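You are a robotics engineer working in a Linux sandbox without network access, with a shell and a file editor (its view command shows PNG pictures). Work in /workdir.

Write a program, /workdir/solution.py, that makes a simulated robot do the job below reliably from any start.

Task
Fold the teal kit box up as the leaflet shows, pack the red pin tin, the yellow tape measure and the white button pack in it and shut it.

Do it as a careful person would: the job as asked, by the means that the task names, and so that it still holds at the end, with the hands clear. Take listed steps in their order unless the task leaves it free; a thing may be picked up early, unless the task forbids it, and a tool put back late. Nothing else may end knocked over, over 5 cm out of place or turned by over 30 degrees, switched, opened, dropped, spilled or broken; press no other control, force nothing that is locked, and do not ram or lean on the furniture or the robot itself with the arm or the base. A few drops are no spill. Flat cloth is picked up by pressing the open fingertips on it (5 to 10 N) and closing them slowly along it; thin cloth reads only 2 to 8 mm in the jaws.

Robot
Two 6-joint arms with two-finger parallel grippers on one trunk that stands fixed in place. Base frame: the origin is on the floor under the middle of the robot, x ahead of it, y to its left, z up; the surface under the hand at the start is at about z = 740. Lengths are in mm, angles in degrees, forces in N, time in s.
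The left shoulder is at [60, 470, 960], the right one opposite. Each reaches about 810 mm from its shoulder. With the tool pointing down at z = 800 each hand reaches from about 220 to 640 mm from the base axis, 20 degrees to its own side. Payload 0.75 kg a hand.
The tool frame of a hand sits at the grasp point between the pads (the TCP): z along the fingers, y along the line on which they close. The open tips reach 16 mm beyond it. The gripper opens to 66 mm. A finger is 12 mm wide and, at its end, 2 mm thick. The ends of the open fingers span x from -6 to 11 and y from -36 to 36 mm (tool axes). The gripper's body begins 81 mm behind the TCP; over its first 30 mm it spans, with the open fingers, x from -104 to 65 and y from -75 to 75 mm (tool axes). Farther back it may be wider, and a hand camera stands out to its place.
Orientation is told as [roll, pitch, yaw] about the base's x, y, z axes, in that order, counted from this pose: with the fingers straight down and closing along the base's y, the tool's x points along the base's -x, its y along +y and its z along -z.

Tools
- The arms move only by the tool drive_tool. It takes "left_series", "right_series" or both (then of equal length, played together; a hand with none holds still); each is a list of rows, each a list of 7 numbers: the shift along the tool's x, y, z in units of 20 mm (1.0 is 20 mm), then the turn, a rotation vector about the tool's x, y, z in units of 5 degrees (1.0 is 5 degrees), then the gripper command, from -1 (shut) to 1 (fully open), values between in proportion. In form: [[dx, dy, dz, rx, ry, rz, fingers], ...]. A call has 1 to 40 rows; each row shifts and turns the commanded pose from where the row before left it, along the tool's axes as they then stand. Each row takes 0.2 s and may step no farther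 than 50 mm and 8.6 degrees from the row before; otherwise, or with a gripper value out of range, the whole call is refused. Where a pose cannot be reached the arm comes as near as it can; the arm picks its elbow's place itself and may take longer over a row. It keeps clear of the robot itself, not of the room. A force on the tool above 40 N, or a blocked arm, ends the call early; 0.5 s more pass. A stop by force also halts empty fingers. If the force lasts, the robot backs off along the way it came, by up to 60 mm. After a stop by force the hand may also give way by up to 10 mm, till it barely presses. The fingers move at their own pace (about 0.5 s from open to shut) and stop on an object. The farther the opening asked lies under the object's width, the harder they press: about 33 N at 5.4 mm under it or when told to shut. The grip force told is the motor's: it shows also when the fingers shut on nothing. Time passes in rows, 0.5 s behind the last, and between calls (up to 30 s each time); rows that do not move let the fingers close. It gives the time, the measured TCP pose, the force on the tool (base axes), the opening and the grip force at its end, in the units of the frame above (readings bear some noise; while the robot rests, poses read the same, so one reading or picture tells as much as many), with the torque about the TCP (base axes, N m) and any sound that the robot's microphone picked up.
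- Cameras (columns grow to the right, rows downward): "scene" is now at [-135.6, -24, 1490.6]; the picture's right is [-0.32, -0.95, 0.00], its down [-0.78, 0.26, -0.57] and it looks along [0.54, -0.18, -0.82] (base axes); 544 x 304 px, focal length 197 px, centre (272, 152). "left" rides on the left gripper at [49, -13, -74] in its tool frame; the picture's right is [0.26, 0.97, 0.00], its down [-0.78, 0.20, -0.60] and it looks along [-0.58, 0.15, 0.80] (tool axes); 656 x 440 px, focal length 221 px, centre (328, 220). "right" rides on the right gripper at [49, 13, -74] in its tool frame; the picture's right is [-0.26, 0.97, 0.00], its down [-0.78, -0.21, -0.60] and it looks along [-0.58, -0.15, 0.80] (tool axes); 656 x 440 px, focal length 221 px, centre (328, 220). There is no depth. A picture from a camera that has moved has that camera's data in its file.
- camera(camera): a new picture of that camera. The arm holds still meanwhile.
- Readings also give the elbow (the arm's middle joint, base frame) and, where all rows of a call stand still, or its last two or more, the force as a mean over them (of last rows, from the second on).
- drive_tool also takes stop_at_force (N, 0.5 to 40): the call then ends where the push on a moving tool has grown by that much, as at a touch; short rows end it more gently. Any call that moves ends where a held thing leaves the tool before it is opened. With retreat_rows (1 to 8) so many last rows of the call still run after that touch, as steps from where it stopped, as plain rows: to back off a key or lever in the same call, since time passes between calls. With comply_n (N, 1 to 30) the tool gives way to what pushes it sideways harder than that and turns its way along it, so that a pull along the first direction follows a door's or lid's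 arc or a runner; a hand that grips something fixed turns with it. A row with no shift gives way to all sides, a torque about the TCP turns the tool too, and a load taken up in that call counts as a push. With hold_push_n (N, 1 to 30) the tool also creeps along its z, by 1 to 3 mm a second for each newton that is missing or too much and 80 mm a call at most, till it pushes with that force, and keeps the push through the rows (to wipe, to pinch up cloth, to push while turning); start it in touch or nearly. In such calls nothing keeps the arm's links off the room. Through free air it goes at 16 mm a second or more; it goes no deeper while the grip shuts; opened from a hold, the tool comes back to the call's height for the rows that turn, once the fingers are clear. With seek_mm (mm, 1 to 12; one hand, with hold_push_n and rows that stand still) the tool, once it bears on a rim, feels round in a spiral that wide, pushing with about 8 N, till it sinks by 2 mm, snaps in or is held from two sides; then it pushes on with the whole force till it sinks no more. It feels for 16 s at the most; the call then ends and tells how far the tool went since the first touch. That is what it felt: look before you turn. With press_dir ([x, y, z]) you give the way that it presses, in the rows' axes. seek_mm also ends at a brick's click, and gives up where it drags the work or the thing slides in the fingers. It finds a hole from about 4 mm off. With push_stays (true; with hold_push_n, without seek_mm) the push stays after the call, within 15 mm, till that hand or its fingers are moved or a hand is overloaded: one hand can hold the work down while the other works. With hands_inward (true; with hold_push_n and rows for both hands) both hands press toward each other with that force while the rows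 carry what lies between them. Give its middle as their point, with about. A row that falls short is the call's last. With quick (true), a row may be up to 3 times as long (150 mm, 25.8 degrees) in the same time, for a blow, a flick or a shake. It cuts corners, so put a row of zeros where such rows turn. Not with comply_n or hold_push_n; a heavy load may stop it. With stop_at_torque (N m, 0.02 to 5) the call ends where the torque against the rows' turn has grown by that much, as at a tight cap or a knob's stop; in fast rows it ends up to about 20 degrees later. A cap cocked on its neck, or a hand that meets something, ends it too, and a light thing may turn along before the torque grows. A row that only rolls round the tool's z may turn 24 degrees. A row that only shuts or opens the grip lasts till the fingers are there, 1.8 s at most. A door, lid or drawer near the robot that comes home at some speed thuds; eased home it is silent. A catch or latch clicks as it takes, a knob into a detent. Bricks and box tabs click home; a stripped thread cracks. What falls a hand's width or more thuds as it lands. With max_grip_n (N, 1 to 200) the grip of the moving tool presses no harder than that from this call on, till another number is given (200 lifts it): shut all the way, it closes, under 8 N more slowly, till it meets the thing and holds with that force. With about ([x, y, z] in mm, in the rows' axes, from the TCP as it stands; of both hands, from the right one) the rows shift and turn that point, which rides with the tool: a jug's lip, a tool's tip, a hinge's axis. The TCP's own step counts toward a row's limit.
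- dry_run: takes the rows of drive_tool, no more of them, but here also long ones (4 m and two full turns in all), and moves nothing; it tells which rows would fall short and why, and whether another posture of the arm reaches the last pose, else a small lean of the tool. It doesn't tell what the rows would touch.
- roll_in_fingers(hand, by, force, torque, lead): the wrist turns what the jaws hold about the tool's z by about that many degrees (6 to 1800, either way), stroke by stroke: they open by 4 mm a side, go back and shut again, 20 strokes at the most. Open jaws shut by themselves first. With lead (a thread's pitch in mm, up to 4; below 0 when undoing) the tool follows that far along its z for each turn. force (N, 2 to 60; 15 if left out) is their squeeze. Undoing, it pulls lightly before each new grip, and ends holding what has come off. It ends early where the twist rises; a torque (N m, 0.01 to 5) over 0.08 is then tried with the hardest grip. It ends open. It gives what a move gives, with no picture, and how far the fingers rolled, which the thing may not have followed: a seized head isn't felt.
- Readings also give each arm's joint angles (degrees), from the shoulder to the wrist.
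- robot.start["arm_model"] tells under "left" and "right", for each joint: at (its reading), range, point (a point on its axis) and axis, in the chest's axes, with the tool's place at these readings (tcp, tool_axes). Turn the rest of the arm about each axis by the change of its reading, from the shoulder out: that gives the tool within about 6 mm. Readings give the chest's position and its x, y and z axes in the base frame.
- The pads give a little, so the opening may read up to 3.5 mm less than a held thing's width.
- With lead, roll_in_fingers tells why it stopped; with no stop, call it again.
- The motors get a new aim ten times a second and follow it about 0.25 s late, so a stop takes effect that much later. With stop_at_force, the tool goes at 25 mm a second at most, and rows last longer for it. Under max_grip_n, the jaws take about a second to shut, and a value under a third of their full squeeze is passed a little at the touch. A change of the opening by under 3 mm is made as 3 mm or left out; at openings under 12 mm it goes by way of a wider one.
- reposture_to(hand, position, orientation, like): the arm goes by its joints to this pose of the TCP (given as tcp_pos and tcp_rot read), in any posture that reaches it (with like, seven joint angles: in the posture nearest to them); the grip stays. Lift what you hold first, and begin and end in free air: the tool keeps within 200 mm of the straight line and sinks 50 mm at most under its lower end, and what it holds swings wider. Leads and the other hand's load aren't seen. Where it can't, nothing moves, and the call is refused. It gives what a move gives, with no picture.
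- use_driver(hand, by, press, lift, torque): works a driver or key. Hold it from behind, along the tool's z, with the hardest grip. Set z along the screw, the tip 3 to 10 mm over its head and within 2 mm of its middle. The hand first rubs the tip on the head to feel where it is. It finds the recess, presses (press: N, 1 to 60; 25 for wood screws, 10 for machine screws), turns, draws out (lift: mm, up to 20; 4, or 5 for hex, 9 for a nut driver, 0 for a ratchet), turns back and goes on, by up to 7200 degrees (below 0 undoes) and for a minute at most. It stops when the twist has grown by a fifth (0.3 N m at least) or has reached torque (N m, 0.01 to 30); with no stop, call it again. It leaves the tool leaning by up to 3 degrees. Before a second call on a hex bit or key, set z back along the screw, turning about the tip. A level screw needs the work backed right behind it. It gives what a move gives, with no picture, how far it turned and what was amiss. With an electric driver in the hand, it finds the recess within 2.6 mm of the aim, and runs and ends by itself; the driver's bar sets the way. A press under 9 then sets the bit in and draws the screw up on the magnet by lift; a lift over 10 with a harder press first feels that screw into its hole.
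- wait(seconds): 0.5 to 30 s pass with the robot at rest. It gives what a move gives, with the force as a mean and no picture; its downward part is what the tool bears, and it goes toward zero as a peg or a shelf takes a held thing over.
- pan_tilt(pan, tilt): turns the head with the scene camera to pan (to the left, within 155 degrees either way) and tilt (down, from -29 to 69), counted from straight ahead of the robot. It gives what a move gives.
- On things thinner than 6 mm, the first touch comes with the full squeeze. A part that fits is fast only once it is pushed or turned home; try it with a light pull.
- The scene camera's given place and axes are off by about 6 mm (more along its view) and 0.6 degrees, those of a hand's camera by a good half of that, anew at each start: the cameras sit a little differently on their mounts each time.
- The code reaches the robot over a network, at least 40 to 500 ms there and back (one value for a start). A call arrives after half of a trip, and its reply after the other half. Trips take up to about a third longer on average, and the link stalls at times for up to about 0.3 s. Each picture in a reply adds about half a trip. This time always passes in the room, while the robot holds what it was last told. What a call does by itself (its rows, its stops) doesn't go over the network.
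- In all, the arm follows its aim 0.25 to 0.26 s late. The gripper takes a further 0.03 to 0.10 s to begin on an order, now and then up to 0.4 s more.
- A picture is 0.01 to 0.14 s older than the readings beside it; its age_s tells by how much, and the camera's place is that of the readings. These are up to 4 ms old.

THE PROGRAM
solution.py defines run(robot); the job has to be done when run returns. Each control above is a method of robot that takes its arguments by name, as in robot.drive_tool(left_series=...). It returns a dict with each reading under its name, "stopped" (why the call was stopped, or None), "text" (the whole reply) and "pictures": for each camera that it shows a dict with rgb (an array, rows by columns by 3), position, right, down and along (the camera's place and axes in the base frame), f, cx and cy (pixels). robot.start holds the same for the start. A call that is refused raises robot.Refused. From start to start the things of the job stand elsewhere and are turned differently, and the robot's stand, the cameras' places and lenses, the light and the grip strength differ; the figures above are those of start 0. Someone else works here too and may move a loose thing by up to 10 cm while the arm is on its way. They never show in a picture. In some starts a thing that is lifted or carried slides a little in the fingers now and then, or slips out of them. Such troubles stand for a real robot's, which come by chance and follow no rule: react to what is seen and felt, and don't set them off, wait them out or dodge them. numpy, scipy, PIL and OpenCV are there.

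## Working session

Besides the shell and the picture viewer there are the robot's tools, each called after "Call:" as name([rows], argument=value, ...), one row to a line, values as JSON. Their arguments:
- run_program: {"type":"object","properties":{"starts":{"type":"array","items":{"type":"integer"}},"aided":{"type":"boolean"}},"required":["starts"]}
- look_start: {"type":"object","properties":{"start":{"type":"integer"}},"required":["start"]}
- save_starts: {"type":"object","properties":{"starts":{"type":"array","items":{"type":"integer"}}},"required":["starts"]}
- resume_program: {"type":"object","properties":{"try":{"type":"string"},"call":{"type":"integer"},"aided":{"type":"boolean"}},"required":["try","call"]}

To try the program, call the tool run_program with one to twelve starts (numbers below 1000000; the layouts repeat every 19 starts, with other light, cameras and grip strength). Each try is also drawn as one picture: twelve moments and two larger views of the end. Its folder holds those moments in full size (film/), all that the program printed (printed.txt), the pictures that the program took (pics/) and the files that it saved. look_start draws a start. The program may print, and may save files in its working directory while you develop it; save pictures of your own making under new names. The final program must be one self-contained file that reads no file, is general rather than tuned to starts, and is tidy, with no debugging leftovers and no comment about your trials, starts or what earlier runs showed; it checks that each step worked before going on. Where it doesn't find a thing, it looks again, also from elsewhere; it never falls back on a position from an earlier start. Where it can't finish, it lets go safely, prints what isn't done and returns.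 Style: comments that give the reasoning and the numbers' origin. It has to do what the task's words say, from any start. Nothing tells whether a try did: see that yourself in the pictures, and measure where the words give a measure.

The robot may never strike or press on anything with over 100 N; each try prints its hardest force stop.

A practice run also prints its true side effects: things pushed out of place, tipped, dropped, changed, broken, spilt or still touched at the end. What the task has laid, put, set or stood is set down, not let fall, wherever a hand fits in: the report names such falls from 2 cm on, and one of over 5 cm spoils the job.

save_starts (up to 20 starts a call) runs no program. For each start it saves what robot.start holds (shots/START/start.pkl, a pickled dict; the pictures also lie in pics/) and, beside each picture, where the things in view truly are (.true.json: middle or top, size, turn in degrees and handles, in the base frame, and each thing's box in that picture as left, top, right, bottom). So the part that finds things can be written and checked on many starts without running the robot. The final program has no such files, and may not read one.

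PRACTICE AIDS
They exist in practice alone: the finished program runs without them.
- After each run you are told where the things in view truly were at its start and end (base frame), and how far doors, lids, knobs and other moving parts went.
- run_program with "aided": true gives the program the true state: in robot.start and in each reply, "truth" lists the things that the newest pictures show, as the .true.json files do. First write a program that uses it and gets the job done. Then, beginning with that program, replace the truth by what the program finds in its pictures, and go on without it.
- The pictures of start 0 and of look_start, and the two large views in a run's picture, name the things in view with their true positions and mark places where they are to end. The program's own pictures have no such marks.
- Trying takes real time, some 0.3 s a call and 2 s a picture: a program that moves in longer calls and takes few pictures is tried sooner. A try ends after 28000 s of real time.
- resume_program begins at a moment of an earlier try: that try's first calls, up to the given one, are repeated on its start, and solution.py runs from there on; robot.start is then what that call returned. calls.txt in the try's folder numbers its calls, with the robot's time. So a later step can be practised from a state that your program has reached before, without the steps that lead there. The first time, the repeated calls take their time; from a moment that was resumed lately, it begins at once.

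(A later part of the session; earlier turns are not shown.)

```bash
cd /workdir/dev; ls; wc -l src/*; cat variant.py; cat r.py; cat build.sh; ls /workdir/runs | tail -20
```

```text
a_core.py
all.sh
b_vision.py
ba.py
build.sh
c_motion.py
cal.py
data.py
deck.py
deck2.py
deck3.py
deck4.py
devtools.py
e1.py
ed.py
env.py
ev.py
ev2.py
ev3.py
fing.py
hinges.py
kin.py
lg
lib.py
lib0.py
lib1.py
mont.py
off.py
old
ov
r.py
r_full.py
r_probe2.py
r_res.py
rect.py
rob0.py
room.py
sec
spy.py
src
st.py
stiff.py
stub.py
test1.py
trk.py
trk2.py
trueposes.npy
truth.py
util.py
variant.py
x1.py
x2.py
x3.py
x33.py
x34.py
x4.py
x5.py
x6.py
x7.py
x8.py
   254 src/a_core.py
   340 src/b_vision.py
   127 src/b_watch.py
   141 src/b_x_things.py
   253 src/c_motion.py
   257 src/d_room.py
   205 src/e_place.py
   222 src/f_stroke.py
   323 src/g_tray.py
   180 src/h_lid.py
   173 src/i_pack.py
    96 src/j_job.py
  2571 total
VARIANT = dict(limit=2100, wall=8300, help=True, go_on=True)
def run(robot):
    try: job = begin(robot)
    except Exception as e: log(traceback.format_exc()); pickle.dump(PICS, open('pics.pkl', 'wb')); return print('survey failed', repr(e))
    stages(job)
#!/bin/bash
cd /workdir/dev; cat src/*.py "$@" > ../solution.py; python3 -m py_compile ../solution.py
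054_start19
054_start42
055_start42
056_start31
057_start31
058_start31
059_start38
059_start41
059_start43
059_start45
059_start46
059_start49
059_start51
059_start53
059_start56
059_start58
059_start66
059_start67
060_start41
061_start41
```

```bash
cd /workdir/dev; cat src/a_core.py src/c_motion.py
```

```text
import re
from collections import namedtuple
from contextlib import suppress

import cv2
import numpy as np
from scipy.linalg import block_diag
from scipy.ndimage import map_coordinates
from scipy.spatial.transform import Rotation

X, Y, Z = np.eye(3)
HANDS = ('left', 'right')
TABLE = 740.0


class Failed(Exception):
    """A step did not work, even when tried again."""


class Stopped(Failed):
    """A move was stopped by a force, or by the limits of an arm."""


def vec(*values):
    return np.array(values, float)


def unit(v):
    return np.asarray(v, float) / np.linalg.norm(v)


def rot(axis, degrees):
    """The matrix of a turn about a unit axis; for an array of angles, a stack of them."""
    x, y, z = axis
    angle = np.radians(degrees)[..., None, None]
    cross = np.array([[0, -z, y], [z, 0, -x], [-y, x, 0]])
    return np.eye(3) + np.sin(angle) * cross + (1 - np.cos(angle)) * (cross @ cross)


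def sin(degrees):
    return np.sin(np.radians(degrees))


def cos(degrees):
    return np.cos(np.radians(degrees))


def angle_of(y, x):
    return np.degrees(np.arctan2(y, x))


def length(v):
    return np.linalg.norm(v, axis=-1)


def turn_by(rotvec):
    return Rotation.from_rotvec(np.radians(rotvec)).as_matrix()


def turn_of(R):
    return np.degrees(Rotation.from_matrix(R).as_rotvec())


def wrap(degrees):
    return (degrees + 180.0) % 360.0 - 180.0


# ---------------------------------------------------------------------------------------------
# The arms. Link lengths and joint ranges are those of robot.start["arm_model"].
# ---------------------------------------------------------------------------------------------
UPPER_ARM = vec(59.55, 0, 300)
FOREARM = 300.0
WRIST_TO_TCP = 199.8
# The elbow is kept 9 degrees short of the stretched arm, which it makes at 11, and the wrist 8 degrees
# short of straight, where its two rolls would whirl round.
JOINT_RANGE = np.array([[-175, 175], [-104, 70], [20, 178], [-175, 175], [8, 126], [-175, 175]], float)
FLANGE = np.array([[0, 0, 1], [0, 1, 0], [-1, 0, 0]], float)
FINGERS_DOWN = np.diag([-1.0, 1.0, -1.0])
# The middle of the fingers' ends in the tool frame. All poses of the plan are poses of this point.
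TIP = vec(4.3, 0, 16.3)
SIDE = {'left': 1, 'right': -1}


def shoulder(hand):
    return vec(60, 470 * SIDE[hand], 960)


def chain(hand, q):
    """The TCP's place and axes, and a point and the axis of each joint, at the joint angles q."""
    s, p = SIDE[hand], shoulder(hand)
    R = rot(Z, -s * q[..., 0]) @ rot(Y, q[..., 1])
    joints = [(p, -s * Z), (p, R[..., 1])]
    p, R = p + R @ UPPER_ARM, R @ rot(Y, q[..., 2] - 90)
    joints.append((p, R[..., 1]))
    p, R = p + FOREARM * R[..., 0], R @ rot(X, -s * q[..., 3])
    joints += [(p, -s * R[..., 0]), (p, R[..., 1])]
    R = R @ rot(Y, q[..., 4]) @ rot(X, -s * q[..., 5])
    joints.append((p, -s * R[..., 0]))
    return p + WRIST_TO_TCP * R[..., 0], R @ FLANGE, joints


def joint_angles(hand, p, R):
    """The joint angles, elbow up and wrist bent forward, that put the TCP at a pose. For a pose that
    is too far the arm comes out stretched, which lies beyond the elbow's range."""
    s = SIDE[hand]
    w = p - WRIST_TO_TCP * R[..., 2] - shoulder(hand)
    a, b = length(UPPER_ARM), FOREARM
    d = np.clip(length(w), 20, a + b - 1e-6)
    heading, rise = angle_of(w[..., 1], w[..., 0]), angle_of(w[..., 2], length(w[..., :2]))
    upper = rise + np.degrees(np.arccos((a * a + d * d - b * b) / (2 * a * d)))
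    fore = rise - np.degrees(np.arccos((b * b + d * d - a * a) / (2 * b * d)))
    lift = 90 - upper - angle_of(UPPER_ARM[0], UPPER_ARM[2])
    M = rot(Y, fore) @ rot(Z, -heading) @ R @ FLANGE.T
    roll, spin = angle_of(M[..., 1, 0], -M[..., 2, 0]), angle_of(M[..., 0, 1], M[..., 0, 2])
    bend = angle_of(length(M[..., 0, 1:]), M[..., 0, 0])
    return np.stack([-s * heading, lift, 90 - fore - lift, -s * roll, bend, -s * spin], axis=-1)


def read_pose(reply, hand):
    R = Rotation.from_euler('xyz', reply[hand + '_tcp_rot'], degrees=True).as_matrix() @ FINGERS_DOWN
    return np.array(reply[hand + '_tcp_pos'], float), R


class Calibration:
    """What lies between an arm's readings and its true pose: the zeros of its six joints (degrees),
    a shift of its foot (mm), and the shift and turn of the camera on its mount."""
    SPREAD = np.r_[[2.5] * 6, [5.0] * 3, [3.0] * 3, [0.3] * 3]

    def __init__(self, hand, values=None):
        self.hand = hand
        self.values = np.zeros(15) if values is None else values

    def tip(self, q):
        p, R, _ = chain(self.hand, q + self.values[:6])
        return p + self.values[6:9] + R @ TIP, R

    def joints(self, p, R):
        return joint_angles(self.hand, p - R @ TIP - self.values[6:9], R) - self.values[:6]

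    def mount(self):
        """The camera's place and its axes (right, down, along) in the tool frame, as the task gives them."""
        s = SIDE[self.hand]
        along = unit(vec(-0.575, 0.1525 * s, 0.8038))
        right = unit(np.cross(along, Z) * -1)
        axes = np.column_stack([-right, np.cross(along, -right), along])
        return vec(49, -13 * s, -73.8) + self.values[9:12], turn_by(self.values[12:]) @ axes

    def camera(self, q):
        p, R = self.tip(q)
        place, axes = self.mount()
        return p + R @ (place - TIP), R @ axes


# ---------------------------------------------------------------------------------------------
# The box. Its frame has u across the blank, v from the front wall toward the lid, and its origin
# on the table under the middle of the floor. The outlines are measured on the flat blank (mm).
# ---------------------------------------------------------------------------------------------
CARD = 2.9
HALF_WIDTH, HALF_DEPTH, WALL = 89.0, 76.6, 51.0
EAR_CREASE, EAR_END = 73.3, 132.5
TOP_CREASE, INNER_CREASE, INNER_END = -127.7, -134.4, -182.7
LID_CREASE, TUCK_CREASE, TUCK_END = 127.6, 271.3, 315.4
WING_CREASE, WING_END = 84.5, 127.7


class Panel:
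    """A stiff piece of the blank. It turns about a crease that runs through a point, and lies on
    the outward side of it; a positive angle lifts it off the table."""

    def __init__(self, name, parent, crease, outward, outline):
        self.name, self.parent = name, parent
        self.crease, self.outward = vec(*crease, CARD / 2), vec(*outward, 0)
        self.axis = np.cross(self.outward, Z)
        outline = np.array(outline, float)
        area = np.sum(outline[:, 0] * np.roll(outline[:, 1], -1) - outline[:, 1] * np.roll(outline[:, 0], -1))
        self.outline = outline if area > 0 else outline[::-1]


def make_panels():
    def both(half):
        return half + [(-u, v) for u, v in half[::-1]]

    panels = [
        Panel('floor', None, (0, 0), (0, 0), both([(89.8, -HALF_DEPTH), (89.8, HALF_DEPTH)])),
        Panel('front', 'floor', (0, -HALF_DEPTH), (0, -1), both([(89.8, TOP_CREASE), (89.8, -HALF_DEPTH)])),
        Panel('top', 'front', (0, TOP_CREASE), (0, -1), both([(89.8, INNER_CREASE), (89.8, TOP_CREASE)])),
        Panel('inner', 'top', (0, INNER_CREASE), (0, -1), both([(83.2, INNER_END), (86.1, INNER_CREASE)])),
        Panel('back', 'floor', (0, HALF_DEPTH), (0, 1), both([(89.8, HALF_DEPTH), (89.8, LID_CREASE)])),
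        Panel('lid', 'back', (0, LID_CREASE), (0, 1), both([(85, LID_CREASE), (85, TUCK_CREASE)])),
        Panel('tuck', 'lid', (0, TUCK_CREASE), (0, 1), both([(80.3, TUCK_CREASE), (68.2, TUCK_END)]))]
    for name, s in (('far', 1), ('near', -1)):
        panels.append(Panel(name, 'floor', (s * HALF_WIDTH, 0), (s, 0), [
            (s * u, v) for u, v in [(HALF_WIDTH, -74), (140, -74), (140, 74), (HALF_WIDTH, 74)]]))
        for end, t in (('front', -1), ('back', 1)):
            panels.append(Panel(f'{name} {end} ear', name, (0, t * EAR_CREASE), (0, t), [
                (s * u, t * v) for u, v in [(91.7, EAR_CREASE), (138.1, EAR_CREASE), (138.1, 112.7),
                                            (128.1, EAR_END), (91.7, EAR_END)]]))
        panels.append(Panel(f'{name} wing', 'lid', (s * WING_CREASE, 0), (s, 0), [
            (s * u, v) for u, v in [(WING_CREASE, 135.2), (96.8, 138.9), (108.8, 150), (118.1, 164.4),
                                    (WING_END, 181.5), (WING_END, 248.8), (WING_CREASE, 265.9)]]))
    return {panel.name: panel for panel in panels}


PANELS = make_panels()
PLACE, CREASES = ('x', 'y', 'yaw'), [name for name in PANELS if name != 'floor']


def hanging_on(name):
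    """A panel and all that turn with it."""
    return [name] + [part for child, panel in PANELS.items() if panel.parent == name for part in hanging_on(child)]


class Box:
    """Where the box lies (x, y, yaw) and how far each crease is folded (degrees), by name. With arrays
    for some of these, it is a stack of boxes."""

    def __init__(self, state):
        self.state = {**dict.fromkeys(CREASES, 0.0), **state}
        self.R = rot(Z, self.state['yaw'])
        self.origin = np.stack(np.broadcast_arrays(self.state['x'], self.state['y'], TABLE), -1)
        self._frames = {'floor': (self.origin, self.R)}

    def __getitem__(self, name):
        return self.state[name]

    def but(self, changes=(), **more):
        return Box({**self.state, **dict(changes), **more})

    @property
    def placing(self):
        return vec(self['x'], self['y'], self['yaw'])

    def placed(self, placing):
        return self.but(zip(PLACE, placing))

    def frame(self, name):
        """The shift and turn that take a point of the flat blank to its place on this panel."""
        if name not in self._frames:
            panel = PANELS[name]
            p, R = self.frame(panel.parent)
            turned = R @ rot(panel.axis, self.state[name])
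            self._frames[name] = (p + (R - turned) @ panel.crease, turned)
        return self._frames[name]

    def at(self, u, v, height=0.0, panel='floor'):
        p, R = self.frame(panel)
        return p + R @ vec(u, v, height)

    def inward(self, panel):
        """The direction in which a push on a panel's outer face folds it."""
        return self.frame(panel)[1][:, 2]

    def local(self, point):
        return (point - self.origin) @ self.R


# ---------------------------------------------------------------------------------------------
# Moving. Plans are made for the true fingertips; the calibration turns them into joint angles,
# and the command leads those by each joint's sag and friction.
# ---------------------------------------------------------------------------------------------
FULL_OPENING = 66.0
# Motor torque for each degree that a joint is held off its command (N m).
JOINT_STIFFNESS = vec(1.2, 3.9, 3.3, 0.3, 1.8, 0.3)


class Pose:
    """Where the fingertips are to be: their middle, the tool's axes, their opening (mm), and the
    force (N) and moment (N mm) with which they are to bear on what they touch there."""

    def __init__(self, p, R, opening, push=(0, 0, 0), twist=(0, 0, 0)):
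        self.p, self.R, self.opening = np.array(p, float), R, opening
        self.push, self.twist = np.array(push, float), np.array(twist, float)

    def but(self, **changes):
        return Pose(**{**vars(self), **changes})

    def shifted(self, by):
        return self.but(p=self.p + by)

    def free(self, above=0.0):
        return self.but(p=self.p + above * Z, push=0 * Z, twist=0 * Z)

    def placed(self, placing):
        """From the frame of a box to that of the room; for an array of placings, a stack of poses."""
        R = rot(Z, placing[..., 2])
        return Pose(R @ self.p + placing * [1, 1, 0], R @ self.R, self.opening, R @ self.push, R @ self.twist)

    def finger(self, direction):
        """The tip of the finger that lies toward a direction."""
        return self.p + self.R[:, 1] * np.sign(self.R[:, 1] @ direction) * self.opening / 2

    def steps_to(self, other, step):
        """How many rows lead to another pose, at step mm a row (a degree counts as 4 mm)."""
        turn = length(turn_of(other.R @ self.R.T))
        return int(np.ceil(max(length(other.p - self.p), 4 * turn, abs(other.opening - self.opening) / 2,
                               length(other.push - self.push), 1e-6) / step))

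    def toward(self, other, share):
        between = {key: value + (vars(other)[key] - value) * share for key, value in vars(self).items()}
        return Pose(**{**between, 'R': turn_by(turn_of(other.R @ self.R.T) * share) @ self.R})


def aim(heading, elevation, spin=0.0):
    """Tool axes for fingers that point toward a heading and so many degrees below the level. With no
    spin they close level and the hand camera is underneath; with 90 they close in an upright plane."""
    return rot(Z, heading) @ rot(Y, elevation - 90) @ rot(Z, spin) @ FINGERS_DOWN


def inside_range(q):
    """By how many degrees the joint that is nearest to an end of its range stays short of it."""
    return np.minimum(q - JOINT_RANGE[:, 0], JOINT_RANGE[:, 1] - q).min(-1)


class Arm:
    def __init__(self, hand, reply):
        self.hand, self.cal, self.offset = hand, Calibration(hand), np.zeros(3)
        # For each joint: its steady lag and its lag by friction (degrees), and how sure these are.
        self.lag = np.column_stack([np.zeros(6), [0.3, 0.65, 0.55, 0.1, 0.15, 0.4]])
        self.doubt = np.tile(np.diag([0.5, 0.2]) ** 2, (6, 1, 1))
        # The commands that the rows of the last call left, and how much further (mm) it has learnt to keep off the deck.
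        self.trail, self.wary = [], 0.0
        self.read(reply)
        self.restart(reply)

    def read(self, reply):
        self.q = joint_angles(self.hand, *read_pose(reply, self.hand))
        self.opening = reply[self.hand + '_opening']
        self.force = np.array(reply[self.hand + '_contact_force'])
        # A wrist that has passed through the straight is bent backward; plans and calibration do not hold for that.
        self.flipped = reply[self.hand + '_joint angles'][5] < -3

    def restart(self, reply, command=None):
        """At the start and after a stop by force, the robot takes the measured pose as its command."""
        self.command = command or read_pose(reply, self.hand)
        self.goal, self.sense, self.ahead = self.pose, np.zeros(6), np.zeros(3)
        self.doubt[:, 0, 0] += 0.3 ** 2

    def correct(self, offset):
        """Takes the hand to lie so far from where its calibration has it, as its camera shows hereabouts."""
        self.cal.values[6:9] += offset - self.offset
        self.goal, self.offset = self.goal.shifted(offset - self.offset), offset

    @property
    def pose(self):
        return Pose(*self.cal.tip(self.q), self.opening)

    def joints(self, pose):
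        return self.cal.joints(pose.p, pose.R)

    def reaches(self, pose):
        return inside_range(self.joints(pose)) > 1

    def swing(self, start, end):
        """Poses from one to another, on the way that turns each joint evenly."""
        first, last = self.joints(start), self.joints(end)
        count = max(start.steps_to(end, 30), int(np.abs(last - first).max() / 7) + 1)
        return [Pose(*self.cal.tip(first + (last - first) * t), start.opening + (end.opening - start.opening) * t)
                for t in np.linspace(0, 1, count + 1)]

    def give(self, q, pose):
        """How far the joints yield to the load on the fingertips."""
        p, R, joints = chain(self.hand, q)
        moments = [np.sum(axis * (np.cross(p + R @ TIP - point, pose.push) + pose.twist), -1) for point, axis in joints]
        return np.stack(moments, -1) / 1000 / JOINT_STIFFNESS

    def rows(self, path, quick=False):
        """The rows of drive_tool for a list of poses. Keeps track of the command that they leave."""
        rows, last, self.trail = [], self.q, []
        for pose in path:
            q = self.joints(pose)
            self.sense = np.clip(self.sense + (q - last) / 0.08, -1, 1)
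            p, R, _ = chain(self.hand, q + self.lag[:, 0] + self.lag[:, 1] * self.sense + self.give(q, pose))
            shift, turn = (p - self.command[0]) @ self.command[1], turn_of(self.command[1].T @ R)
            # A row may be 50 mm and 8.6 degrees long, a quick one thrice that; the next row makes up for the rest.
            share = min(1, (3 if quick else 1) / max(length(shift) / 49, length(turn) / 8.4, 0.1))
            self.command = (self.command[0] + self.command[1] @ shift * share, self.command[1] @ turn_by(turn * share))
            grip = np.clip(2 * pose.opening / FULL_OPENING - 1, -1, 1)
            rows.append([float(v) for v in (*(shift * share / 20), *(turn * share / 5), grip)])
            self.doubt[:, 0, 0] += 0.04 ** 2 * length(shift) / 10
            self.trail.append(self.command)
            self.goal, last = pose, q
        return rows

    def learn(self, before):
        """After a move through free air, a Kalman filter takes the miss of each joint into its lags."""
        behind = joint_angles(self.hand, *self.command) - self.q
        # More force than the joints' friction can account for means that the air was not free.
        if length(self.force) > 19:
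            return
        # With the wrist nearly straight, its two rolls cannot be told apart.
        for j in range(6) if self.q[4] > 20 else (0, 1, 2):
            seen = vec(1, self.sense[j])
            surprise = behind[j] - seen @ self.lag[j]
            slid = (self.q[j] - before[j]) * self.sense[j] > 0.05
            if abs(self.sense[j]) == 1 and (slid or surprise * self.sense[j] > 0):
                gain = self.doubt[j] @ seen / (seen @ self.doubt[j] @ seen + 0.1 ** 2)
                self.lag[j] += gain * np.clip(surprise, -1.5, 1.5)
                self.lag[j, 1] = np.clip(self.lag[j, 1], 0, 1.3)
                self.doubt[j] += np.diag([0.04, 0.015]) ** 2 - np.outer(gain, seen @ self.doubt[j])


class Body:
    """The robot: both arms and the cameras."""

    def __init__(self, robot):
        self.robot, self.reply = robot, robot.start
        self.arms = {hand: Arm(hand, robot.start) for hand in HANDS}
        self.scene_error = np.zeros(6)
        self.heard, self.looked = '', False

    def play(self, paths, free=False, **options):
        """Runs a list of poses, one for each row, on one or both hands. Tells whether it ran to its end."""
        count, first = max(map(len, paths.values())), 0
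        paths = {hand: path + path[-1:] * (count - len(path)) for hand, path in paths.items()}
        for hand, path in paths.items():
            if min(inside_range(self.arms[hand].joints(pose)) for pose in path) < -8.5:
                raise Stopped(f'the {hand} arm does not reach far enough')
        while first < count:
            before = {hand: self.arms[hand].q for hand in paths}
            series = {hand + '_series': self.arms[hand].rows(path[first:first + 40], 'quick' in options)
                      for hand, path in paths.items()}
            self.reply = self.robot.drive_tool(**series, **options)
            text = self.reply['text']
            self.heard, self.looked = self.heard + text, False
            for arm in self.arms.values():
                arm.read(self.reply)
            short = re.search(r'as far as the arm can: row (\d+)', text)
            if self.reply['stopped'] or short:
                for hand in paths:
                    arm = self.arms[hand]
                    # A row that falls short ends the call as well, but leaves the command as near to its own as may be.
                    arm.restart(self.reply, None if self.reply['stopped'] or free else arm.trail[int(short.group(1)) - 1])
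                    if re.search(f"{hand} hand out of reach.*robot's body", text):
                        arm.wary = min(arm.wary + 4, 8)
                # A flap that slides off a finger counts as a lost load; that is no reason to stop.
                lost = re.search(r'stopped in row (\d+).*left the tool', text)
                if not lost or free:
                    return False
                first += max(int(lost.group(1)) - 2, 1)
                continue
            if any(self.arms[hand].flipped for hand in paths):
                return False
            for hand in paths if free else ():
                self.arms[hand].learn(before[hand])
            first += 40
        return True

    def path(self, hand, poses, step):
        path, last = [], self.arms[hand].goal
        for pose in poses:
            count = last.steps_to(pose, step)
            path += [last.toward(pose, (i + 1) / count) for i in range(count)]
            last = pose
        return path

    def move(self, hand, *poses, step=4.0, **options):
        """Takes a hand through poses at step mm a row, where it may touch things."""
        return self.play({hand: self.path(hand, poses, step)}, **options)

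    def release(self, hand, *poses, step=4.0, **options):
        """Like move, for jaws that open while a finger bears on something. They answer a row sooner than the arm, so they are told a row later."""
        path = self.path(hand, poses, step)
        return self.play({hand: [pose.but(opening=before.opening) for pose, before in zip(path + path[-1:], [self.arms[hand].goal] + path)]}, **options)

    def follow(self, hand, poses, every=1, limit=(14, 10), step=6.0, **options):
        """Takes a hand through poses under load. The arm is soft, so after every few poses its command is
        set further ahead by a share of what it lacks, up to a limit (mm; sideways, and up or down)."""
        arm = self.arms[hand]
        for first in range(0, len(poses), every):
            some = poses[first:first + every]
            if not self.move(hand, *[pose.shifted(arm.ahead) for pose in some], step=step, **options):
                raise Stopped(f'the {hand} hand was stopped')
            ahead = arm.ahead + 0.65 * (some[-1].p - arm.pose.p)
            arm.ahead = vec(*ahead[:2] * min(1, limit[0] / max(length(ahead[:2]), 1e-6)), np.clip(ahead[2], -limit[1], limit[1]))

    def fly(self, hand, *poses, step=20.0, within=None):
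        """Takes a hand through poses in free air, and then closes in on the last to within so many mm."""
        arm, path = self.arms[hand], self.path(hand, poses, step)
        arm.ahead = np.zeros(3)
        done = self.play({hand: path + path[-1:]}, free=True)
        for _ in range(4):
            if not done or within is None or length(arm.pose.p - poses[-1].p) < within:
                break
            done = self.play({hand: [poses[-1]] * 2}, free=True)
        if not done:
            raise Stopped(f'the {hand} hand was stopped on its way')

    def reposture(self, hand, pose):
        """Takes a hand to a pose by its joints, in the posture that the plans assume."""
        arm = self.arms[hand]
        q = arm.joints(pose)
        p, R, _ = chain(hand, q)
        with suppress(self.robot.Refused):
            self.reply = self.robot.reposture_to(hand=hand, position=p.tolist(), like=np.insert(q, 2, 0).tolist(),
                                                 orientation=Rotation.from_matrix(R @ FINGERS_DOWN).as_euler('xyz', degrees=True).tolist())
            arm.read(self.reply)
            arm.restart(self.reply, None if self.reply['stopped'] else (p, R))

    def look(self, name):
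        reply = self.robot.camera(camera=name)
        picture, self.heard = reply['pictures'][name], self.heard + reply['text']
        if name not in HANDS:
            return View(name, picture)
        return View(name, picture, self.arms[name].q, self.arms[name].opening, self.arms[name].cal.mount())

    def camera(self, view):
        return self.arms[view.name].cal.camera(view.q) if view.name in HANDS else moved(view.given, self.scene_error)
```

```bash
cd /workdir/dev; cat src/d_room.py src/e_place.py
```

```text
# ---------------------------------------------------------------------------------------------
# Keeping clear. The hand is a few blocks in the tool frame, as (x, |y|, distance behind the tips).
# ---------------------------------------------------------------------------------------------
HAND_BLOCKS = np.array([[[-30, -1, 97], [31, 75, 141]],      # the rail of the fingers
                        [[28, -1, 81], [61, 34, 108]],       # the hand camera
                        [[-108, -1, 111], [-28, 23, 158]],   # the housing opposite to it
                        [[-36, -1, 141], [32, 34, 240]]],    # the wrist
                       float)
BLOCK_POINTS = np.array([(x, y, -back) for low, high in HAND_BLOCKS for x in (low[0], high[0])
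                         for y in (-high[1], high[1]) for back in (low[2], high[2])])
# The robot keeps its arms off its own deck, which lies short of this x and under this z. In that it takes a hand
# as about these balls (middle and radius), and a forearm as 130 mm thick; dry runs bear this out to 4 mm.
DECK = vec(178, 833)
HAND_BALLS = np.array([(-4, 32, -10, 7), (-4, -32, -10, 7), (7.5, 46.5, -65, 12), (7.5, -46.5, -65, 12), (-6, 52, -104, 23),
                       (-6, -52, -104, 23), (-68, 0, -103, 42), (49, 9, -103, 7), (49, -9, -103, 7), (3.5, 0, -170, 40)])
# A margin (mm) that is good enough; more counts for nothing.
AMPLE = 12.0


def block_gap(points, low, high):
    """The least distance of some points from a block; below 0 if one is inside."""
    beyond = np.maximum(low - points, points - high)
    return (length(np.maximum(beyond, 0)) + np.minimum(beyond.max(-1), 0)).min(-1, initial=np.inf)


def deck_gap(points, radius):
    beyond = points[..., ::2] - DECK
    return (length(np.maximum(beyond, 0)) + np.minimum(beyond.max(-1), 0) - radius).min(-1)


def hand_gap(pose, points):
    """How far the nearest of some points is from a hand. A finger is a wedge 51 mm long."""
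    local = (points - pose.p) @ pose.R * [1, 1, -1]
    local[:, 1] = np.abs(local[:, 1])
    k = np.clip(local[:, 2:], 0, 51)
    finger = (vec(-4.7, pose.opening / 2, 0) + k * [-0.37, 0.1, 0],
              vec(4.7, pose.opening / 2 + 2.3, 97) + k * [0.41, 0.42, 0])
    return min(block_gap(local, low, high) for low, high in (finger, *HAND_BLOCKS))


def hand_points(pose):
    """The corners of a hand's blocks, and then points on the backs of its fingers."""
    fingers = [(x, s * (pose.opening / 2 + 2.3 + 0.42 * k), -k) for s in (1, -1)
               for x, k in ((-24, 51), (26, 51), (0, 24), (0, 0))]
    return pose.p[..., None, :] + np.vstack([BLOCK_POINTS, fingers]) @ np.swapaxes(pose.R, -1, -2)


def hands_gap(a, b):
    """The margin between two hands; the robot itself keeps them some 15 mm apart."""
    def outline(pose):
        corners = hand_points(pose)
        blocks = corners[:len(BLOCK_POINTS)].reshape(-1, 8, 1, 3)
        return np.vstack([corners, ((blocks + blocks.transpose(0, 2, 1, 3)) / 2).reshape(-1, 3)])
    return min(hand_gap(a, outline(b)), hand_gap(b, outline(a))) - 18


def box_points(box, without=()):
    """Points along the edges of the box's panels."""
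    frames = [(box.frame(name), EDGES[name][0]) for name in PANELS if name not in without]
    return np.vstack([p + points @ R.T for (p, R), points in frames])


def raised(box, without=()):
    points = box_points(box, without)
    return points[points[:, 2] > TABLE + 8]


def clearance(poses, points):
    """The least gap that some poses of a hand leave to some points and, but for the fingers, to the table."""
    return min(min(hand_gap(pose, points), hand_points(pose)[:len(BLOCK_POINTS), 2].min() - TABLE + 5) for pose in poses)


def touching(point, R, push, toward=-Z):
    """The pose in which the shut fingertips bear on a point, with the corner that lies toward a direction."""
    return Pose(point - R[:, 0] * np.clip(8 * toward @ R[:, 0], -1, 1) * 4.7, R, 0, push)


def facing(hand, point):
    """The heading from a hand's shoulder to a point."""
    return angle_of(*(point - shoulder(hand))[1::-1])


def other(hand):
    return HANDS[hand == 'left']


def guarded(step):
    """A step that is stopped is broken off. Its caller sees from the box how far it got."""
    def run(self, *settings):
        try:
            step(self, *settings)
        except Stopped:
            self.back_off()
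    return run


class Room:
    """The robot among the things on the table: what it knows of them, what leaves room, and how a hand gets somewhere."""
    PARK = {'left': Pose((330, 520, 1000), aim(-30, 80), FULL_OPENING),
            'right': Pose((330, -330, 980), aim(50, 75), FULL_OPENING)}
    # How far the box's values may stray between two looks, if nothing is done to them (mm, degrees).
    DRIFT = {**dict.fromkeys(CREASES, 3.5), 'x': 6.0, 'y': 6.0, 'yaw': 2.5}

    def __init__(self, body):
        self.body, self.arms = body, body.arms
        self.box = self.leaflet = self.board = None
        self.doubt, self.locked, self.sure = dict(self.DRIFT), (), True

    def sight(self, name):
        view = self.body.look(name)
        camera = self.body.camera(view)
        self.leaflet.blank_out(view, camera)
        return view, camera

    def expect(self, creases=(), doubt=25.0, moved=0.0):
        """Notes how a step should have left some creases, and how far it may have moved the box."""
        self.box = self.box.but(creases)
        for key, more in {**dict.fromkeys(creases, doubt), 'x': moved, 'y': moved, 'yaw': moved / 3}.items():
            self.doubt[key] = max(self.doubt[key], more)

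    def observe(self, *hands):
        """Looks at the box with some hands and with the scene camera."""
        for hand in hands:
            self.arms[hand].correct(0 * Z)
        sights = [self.sight(name) for name in (*hands, 'scene')]
        doubt = {**self.doubt, **dict.fromkeys(self.locked, 1.0)}
        fit = follow_box(sights, self.box, doubt)
        if fit.share < 0.55:
            # Someone may have moved the box by 10 cm, or a step has not gone as it should.
            loose = {key: max(value, 9) if key not in self.locked else value for key, value in doubt.items()}
            wide = follow_box(sights, self.box, loose, 115)
            fit = wide if wide.count > 1.25 * fit.count else fit
        self.sure, self.body.looked = fit.share > 0.3 and fit.count > 25, True
        if self.sure:
            self.box, self.doubt = fit.box, {key: np.hypot(fit.errors[key], self.DRIFT[key]) for key in doubt}
            for hand, error in zip(hands, fit.cameras):
                self.arms[hand].correct(np.clip(error[:3] + np.cross(np.radians(error[3:]), 150 * self.arms[hand].goal.R[:, 2]), -6, 6))

    def look_around(self):
        """Looks at the box from further off, from one place after another, till it is made out."""
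        for beside, z in ((150, 910), (230, 960), (110, 980)):
            self.expect({name: self.box[name] for name in CREASES}, 12, 15)
            for hand, s in SIDE.items():
                self.go(hand, Pose((np.clip(self.box['x'] - 20, 310, 380), self.box['y'] + 40 + (beside + 30) * s, z), aim(-90 * s, 90, 15 * s), FULL_OPENING))
            self.observe(*HANDS)
            if self.sure:
                return
        raise Failed('the box cannot be made out')

    def own_margin(self, hand, pose):
        """The margin (mm) that a pose, or each of a stack, leaves to the joints' limits and the deck; and points of the forearm."""
        arm = self.arms[hand]
        q = arm.joints(pose)
        p, R, joints = chain(hand, q + arm.lag[:, 0] + arm.give(q, pose))
        elbow, wrist = joints[2][0][..., None, :], joints[3][0][..., None, :]
        forearm = wrist + (elbow - wrist) * np.linspace(0, 0.8, 6)[:, None]
        told, true = (deck_gap(tip[..., None, :] + HAND_BALLS[:, :3] @ np.swapaxes(axes, -1, -2), HAND_BALLS[:, 3])
                      for tip, axes in ((p + R @ TIP, R), (pose.p, pose.R)))
        # With its elbow folded, an arm is near its own pedestal as well. A hand that presses leads its command about more.
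        deck = np.min([told, true + 4, deck_gap(forearm, 65)], axis=0) - 5 - np.clip(0.7 * (q[..., 2] - 135), 0, 20)
        deck = deck - arm.wary - 0.2 * length(pose.push)
        reach = length(UPPER_ARM) + FOREARM - length(wrist[..., 0, :] - shoulder(hand)) - 4
        # A joint's degree counts as 3 mm; 4 degrees stay in hand for sag and pressing.
        return np.min([3 * (inside_range(q) - 4), deck, reach], axis=0), forearm

    def margin(self, hand, pose, fingers_clear=True):
        """The least margin that a pose, or each of a stack, leaves to the robot itself and to the furnishings."""
        (own, forearm), corners = self.own_margin(hand, pose), hand_points(pose)
        # Only the hand's corners are tested, so the leaflet is taken a little wider and higher than it is.
        return np.min([own, self.leaflet.gap(corners, 20), self.leaflet.gap(forearm) - 45,
                       self.board.gap(corners[..., :None if fingers_clear else len(BLOCK_POINTS), :])], axis=0)

    def lying_margin(self, box, placings):
        """The margin that the box itself leaves to the leaflet and the board, at each of some placings."""
        flat = box.placed(0 * Z)
        points = np.vstack([flat.at(*corner, 0, name) for name, panel in PANELS.items()
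                            for corner in np.vstack([panel.outline, (panel.outline + np.roll(panel.outline, 1, 0)) / 2])])
        points = points[length(points[:, :2] / [88, 120]) > 1]
        points = points @ np.swapaxes(rot(Z, placings[..., 2]), -1, -2) + (placings * [1, 1, 0])[..., None, :]
        return np.minimum(self.leaflet.gap(points, 5), self.board.gap(points) - 4)

    def route(self, hand, pose):
        """Poses that lead up, over and down to a pose, by the lowest way that is clear."""
        arm, points, neighbour = self.arms[hand], raised(self.box), self.arms[other(hand)].goal
        start, best = arm.goal.free(), None

        def margin(at):
            gap = hands_gap(at, neighbour) if length(at.p - neighbour.p) < 520 else np.inf
            return min(self.margin(hand, at), hand_gap(at, points), gap, hand_points(at)[:, 2].min() - TABLE)

        enough = min(15, margin(start), margin(pose)) - 2
        for height in (0, 820, 870, 930, 1010, 1080):
            ends = [end.shifted(max(height - end.p[2], 0) * Z) for end in (start, pose)]
            if height and not all(map(arm.reaches, ends)):
                continue
            over = arm.swing(*ends)
            worst = min(map(margin, over + [start.toward(ends[0], 0.5), pose.toward(ends[1], 0.5)]))
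            if best is None or worst > best[0]:
                best = (worst, over + [pose])
            if worst >= enough:
                break
        return best[1] if best[0] > min(enough, 0) - 6 else None

    def go(self, hand, pose, within=None):
        """Takes a hand to a pose through free air; the other hand is parked if it bars the way."""
        for way_out in (25 * Z, vec(30, 0, 20), vec(20, 40 * SIDE[hand], 30)):
            route = self.route(hand, pose)
            if route is None and pose is not self.PARK[hand]:
                self.park(other(hand))
                route = self.route(hand, pose)
            if route is None:
                raise Stopped(f'there is no clear way for the {hand} hand')
            try:
                return self.body.fly(hand, *route, step=32, within=within)
            except Stopped:
                self.body.move(hand, self.arms[hand].pose.but(opening=self.arms[hand].goal.opening).shifted(way_out), step=8)
        raise Stopped(f'the {hand} hand was stopped on its way')

    def park(self, hand):
        if length(self.arms[hand].goal.p - self.PARK[hand].p) > 5:
            self.go(hand, self.PARK[hand])

    def press(self, hand, pose):
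        """Comes down on a pose from above and takes up its push."""
        self.go(hand, pose.free(10), within=2)
        self.body.move(hand, pose.free(), pose, step=4)

    def let_go(self, hand, rise=25.0):
        """Takes the push off where the hand stands, so that the springy arm does not drag the box."""
        arm = self.arms[hand]
        here = arm.pose.but(opening=arm.goal.opening)
        arm.ahead, lifted = np.zeros(3), here.free(min(rise, 12))
        path = self.body.path(hand, [here.but(push=arm.goal.push / 2), here, lifted], 6)
        self.body.play({hand: path + [here.free(z) for z in np.arange(rise, 12, -15)[::-1]]})

    def withdraw(self):
        """Lets go with both hands, and draws them back along their fingers and up."""
        for hand, arm in self.arms.items():
            if arm.pose.p[2] < TABLE + 200:
                arm.ahead, here = np.zeros(3), arm.pose.but(opening=arm.goal.opening)
                loose = here.but(opening=min(arm.opening + 10, FULL_OPENING))
                drawn = loose.shifted(-15 * loose.R[:, 2])
                for poses, step in (([here, loose, drawn], 5), ([drawn.free(max(TABLE + 95 - drawn.p[2], 20))], 12)):
                    with suppress(Stopped):
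                        self.body.release(hand, *poses, step=step)

    def back_off(self):
        self.withdraw()
        for hand, arm in self.arms.items():
            if arm.flipped:
                with suppress(Stopped):
                    self.body.move(hand, arm.goal.free(max(TABLE + 220 - arm.goal.p[2], 0)), step=20)
                self.body.reposture(hand, self.PARK[hand])
        self.expect({name: self.box[name] for name in CREASES if self.doubt[name] > 10}, 30, 15)
        self.observe(*HANDS)


# ---------------------------------------------------------------------------------------------
# Placing the box. The strip between the deck and the leaflet is hardly wider than the blank, so
# before a step the box is slid, if need be, to a place that leaves room for it and for the next.
# ---------------------------------------------------------------------------------------------
# Fingers hold on card about twice as well as card holds on the table (0.8 against 0.4).
TABLE_FRICTION, SLIDING_PRESS = 0.4, 9.0
PLACINGS = np.stack(np.meshgrid(np.arange(264, 450, 6.0), np.arange(-40, 461, 20.0), np.arange(-35, 31, 5.0)), -1).reshape(-1, 3)


class Way:
    """One way of doing a step: its settings, each hand's key poses in the frame of the box (the first is
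    where it hovers and looks), and the gap that these leave to the box and between the hands.
    A step is given as a function that yields its ways for a box, the best liked first."""

    def __init__(self, settings, poses, gap):
        self.settings, self.poses, self.gap = settings, poses, gap
        if len(poses) == 2:
            self.gap = min(gap, *(hands_gap(a, b) for a in poses['left'][1:] for b in poses['right'][1:]))


def standing_sides(box):
    return [side for side in ('far', 'near') if box[side] > 60]


def side_pinch(box, side, hand, elevation, v=0):
    """A hand that comes along the blank from its own side, with its jaws open astride a side as that stands upright."""
    u = np.sign(PANELS[side].outward[0]) * HALF_WIDTH
    return Pose(box.at(u, v, 29), aim(box['yaw'] - 90 * SIDE[hand], elevation), 46)


def handles(box):
    """Holds by which the box can be slid, as hand, pose and gap. It is pinched by a side as soon as one stands.
    Till then a hand presses near its centre of weight, and so cannot turn it."""
    for elevation in (80, 64, 48):
        for hand in HANDS:
            for side in standing_sides(box):
                for v in (0, 35, -35):
                    pose = side_pinch(box, side, hand, elevation, v)
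                    yield hand, pose, clearance([pose], raised(box, [side]))
            for u, v in () if standing_sides(box) else ((0, 50), (45, 50), (0, 10), (45, 10)):
                pose = touching(box.at(u, v, CARD), aim(-75 * SIDE[hand], elevation), -SLIDING_PRESS * Z)
                yield hand, pose, clearance([pose], raised(box))


class Placer(Room):
    def rate(self, step, placings):
        """For each placing of the box, the best margin among a step's ways, and the way that has it."""
        best, chosen = np.full(len(placings), -25.0), np.full(len(placings), None)
        for way in step(self.box.placed(0 * Z)):
            margin = np.full(len(placings), min(way.gap, AMPLE))
            for hand, poses in way.poses.items():
                rolls = np.full((len(placings), 2), np.nan)
                for pose in poses[::-1]:
                    rivals = margin > best + 1
                    if rivals.any():
                        placed, before = pose.placed(placings[rivals]), rolls[rivals]
                        rolls[rivals] = self.arms[hand].joints(placed)[:, 3::2]
                        # The wrist's two rolls cannot go on past half a turn.
                        wraps = np.any(np.abs(rolls[rivals] - before) > 180, axis=1)
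                        margin[rivals] = np.minimum(margin[rivals], self.margin(hand, placed) - 100 * wraps)
            better = margin > best + 1
            best[better], chosen[better] = margin[better], way
            if np.all(best >= AMPLE - 1):
                break
        return best, chosen

    def choose(self, step):
        margins, ways = self.rate(step, self.box.placing[None])
        return margins[0], ways[0]

    def best_handles(self, paths):
        """For each of some paths of the box, the best margin that a hold has all along it, and that hold's hand and pose."""
        best, chosen = np.full(len(paths), -25.0), [None] * len(paths)
        for hand, pose, gap in handles(self.box.placed(0 * Z)):
            margin = np.full(len(paths), min(gap, AMPLE, self.margin(hand, pose.placed(self.box.placing))))
            rivals = margin > best + 1
            if rivals.any():
                along = self.margin(hand, pose.placed(paths[rivals].reshape(-1, 3))).reshape(rivals.sum(), -1)
                margin[rivals] = np.minimum(margin[rivals], along.min(1))
                for i in np.nonzero(margin > best + 1)[0]:
                    best[i], chosen[i] = margin[i], (hand, pose)
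        return best, chosen

    def slide_path(self, end):
        """Placings that lead from the box's to another, past the leaflet and the board: margin and list.
        If the straight way is barred, the box is drawn back, and turned so that it is narrow, while it goes along."""
        start = self.box.placing
        yaws = (start[2], end[2], 8) if standing_sides(self.box) else start[2:]
        best, allowed = (-np.inf, None), min(*self.lying_margin(self.box, np.array([start, end])), 8) - 1
        for vias in [()] + [[vec(min(start[0], end[0]) - back, y, yaw) for y in (start[1], end[1])] for back in (0, 15, 40) for yaw in yaws]:
            path = [start]
            for corner in (*vias, end):
                count = int(np.ceil(length((corner - path[-1]) * [1, 1, 4]) / 8))
                path += list(np.linspace(path[-1], corner, count + 1)[1:])
            margin = self.lying_margin(self.box, np.array(path)).min() - allowed
            if margin > best[0] + 0.5:
                best = (margin, np.array(path))
            if margin >= 0:
                break
        return best

    def best_placing(self, steps, later):
        """Where the box should go for some steps, with an eye to some later ones; None if there is no such place."""
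        # The table ends 375 mm before the leaflet.
        placings = PLACINGS[PLACINGS[:, 0] >= min(self.box['x'], self.leaflet.foot[0] - 260)]
        if not standing_sides(self.box):
            placings = placings[placings[:, 2] == 0] + self.box['yaw'] * Z
        lying = self.lying_margin(self.box, placings)
        placings, margin = placings[lying > -2], lying[lying > -2]
        for step in steps:
            margin = np.minimum(self.rate(step, placings)[0], margin)
            placings, margin = placings[margin > -15], margin[margin > -15]
        # A mm of margin is worth 40 mm of sliding, and a slide that is saved about 200 mm.
        worth = margin - length((placings - self.box.placing) * [1, 1, 3]) / 40
        good = worth > worth.max(initial=0) - 12
        placings, worth, share = placings[good], worth[good], 1
        worth += 2 * np.minimum(self.best_handles(placings[:, None])[0], 0)
        for following in later:
            share = np.minimum(share, np.clip(self.rate(following, placings)[0] / 6, 0, 1))
            worth += 5 * share * (margin[good] > 4)
        best = (-np.inf, None)
        for i in np.argsort(-worth)[:40]:
            if worth[i] <= best[0]:
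                break
            clear, path = self.slide_path(placings[i])
            lack = min(0, clear + 2, self.best_handles(path[None])[0][0] + 4)
            if lack > -10 and worth[i] + 2 * lack > best[0]:
                best = (worth[i] + 2 * lack, placings[i])
        return best[1]

    def drag(self, hand, path):
        """A fingertip presses on the flat blank and takes it along. The arm is soft, so it is led on by what it still lacks."""
        body, arm = self.body, self.arms[hand]
        body.fly(hand, path[0].free(10), within=2)
        dragging = [b.but(push=b.push + (b.p - a.p) / max(length(b.p - a.p), 2) * TABLE_FRICTION * SLIDING_PRESS) for a, b in zip(path, path[1:])]
        if not body.move(hand, path[0].free(), path[0], step=3) or not body.play({hand: dragging}):
            raise Stopped('the box does not slide')
        body.move(hand, arm.goal.shifted((path[-1].p - arm.pose.p) * [1, 1, 0]), step=3)
        self.let_go(hand, 70)

    def tow(self, hand, path):
        """The jaws take the box by a side. They lift that a little, so that they do not press the box on the table."""
        body, held = self.body, [pose.but(opening=0).free(4) for pose in path]
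        body.fly(hand, path[0].free(34), within=2.5)
        body.fly(hand, path[0], step=12)
        body.play({hand: [path[0].but(opening=0)] * 7}, max_grip_n=18)
        body.fly(hand, *held, step=12, within=1.5)
        body.move(hand, path[-1].but(opening=0), *[path[-1]] * 3, path[-1].free(36), step=12)
        body.fly(hand, path[-1].free(80))

    @guarded
    def slide(self, placing):
        placings = self.slide_path(placing)[1]
        hand, pose = self.best_handles(placings[None])[1][0]
        path, towed = list(map(pose.placed, placings)), bool(standing_sides(self.box))
        self.park(other(hand))
        self.go(hand, path[0].free(80))
        self.observe(hand)
        if self.sure and length(self.box.placing - placings[0]) < 6:
            self.expect(moved=length(placing - placings[0]) / 3)
            (self.tow if towed else self.drag)(hand, path)
            self.box, self.doubt = self.box.placed(placing), {**self.doubt, 'x': 9, 'y': 9, 'yaw': 4 if towed else 7}
            self.observe(hand)

    def make_room(self, steps, later, slides):
        """Slides the box unless some steps have their margins where it lies; each slide that was made already makes less do.
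        Tells whether it tried."""
        margin = min(self.choose(step)[0] for step in steps)
        if margin >= max(2 - 3 * slides, -9) or slides > 4:
            return False
        placing = self.best_placing(steps, later)
        if placing is not None and length((placing - self.box.placing) * [1, 1, 3]) > 4:
            self.slide(placing)
        return True

    @guarded
    def hover(self, hovers, away):
        for hand in HANDS:
            if hand not in hovers or hand in away and len(hovers) == 2 and hands_gap(self.arms[hand].goal, hovers[other(hand)]) < 10:
                self.park(hand)
        for hand in away:
            self.go(hand, hovers[hand])
        self.observe(*hovers)

    def get_ready(self, step, later=(), also=()):
        """Makes room for a step and maybe some more, takes the hands to where they hover for it, and looks at the box
        from there, since it may have been moved meanwhile. Gives the settings of the best way to do the step."""
        slides = 0
        for _ in range(12):
            if not self.sure:
                self.look_around()
            if self.make_room([step, *also], later, slides):
                slides += 1
                continue
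            margin, way = self.choose(step)
            if margin < -15:
                break
            hovers = {hand: poses[0].placed(self.box.placing) for hand, poses in way.poses.items()}
            away = [hand for hand, pose in hovers.items() if self.arms[hand].goal.steps_to(pose, 45) > 1]
            if not away and self.body.looked:
                return way.settings
            self.hover(hovers, away)
        raise Failed('there is no room on the table for the next step')
```

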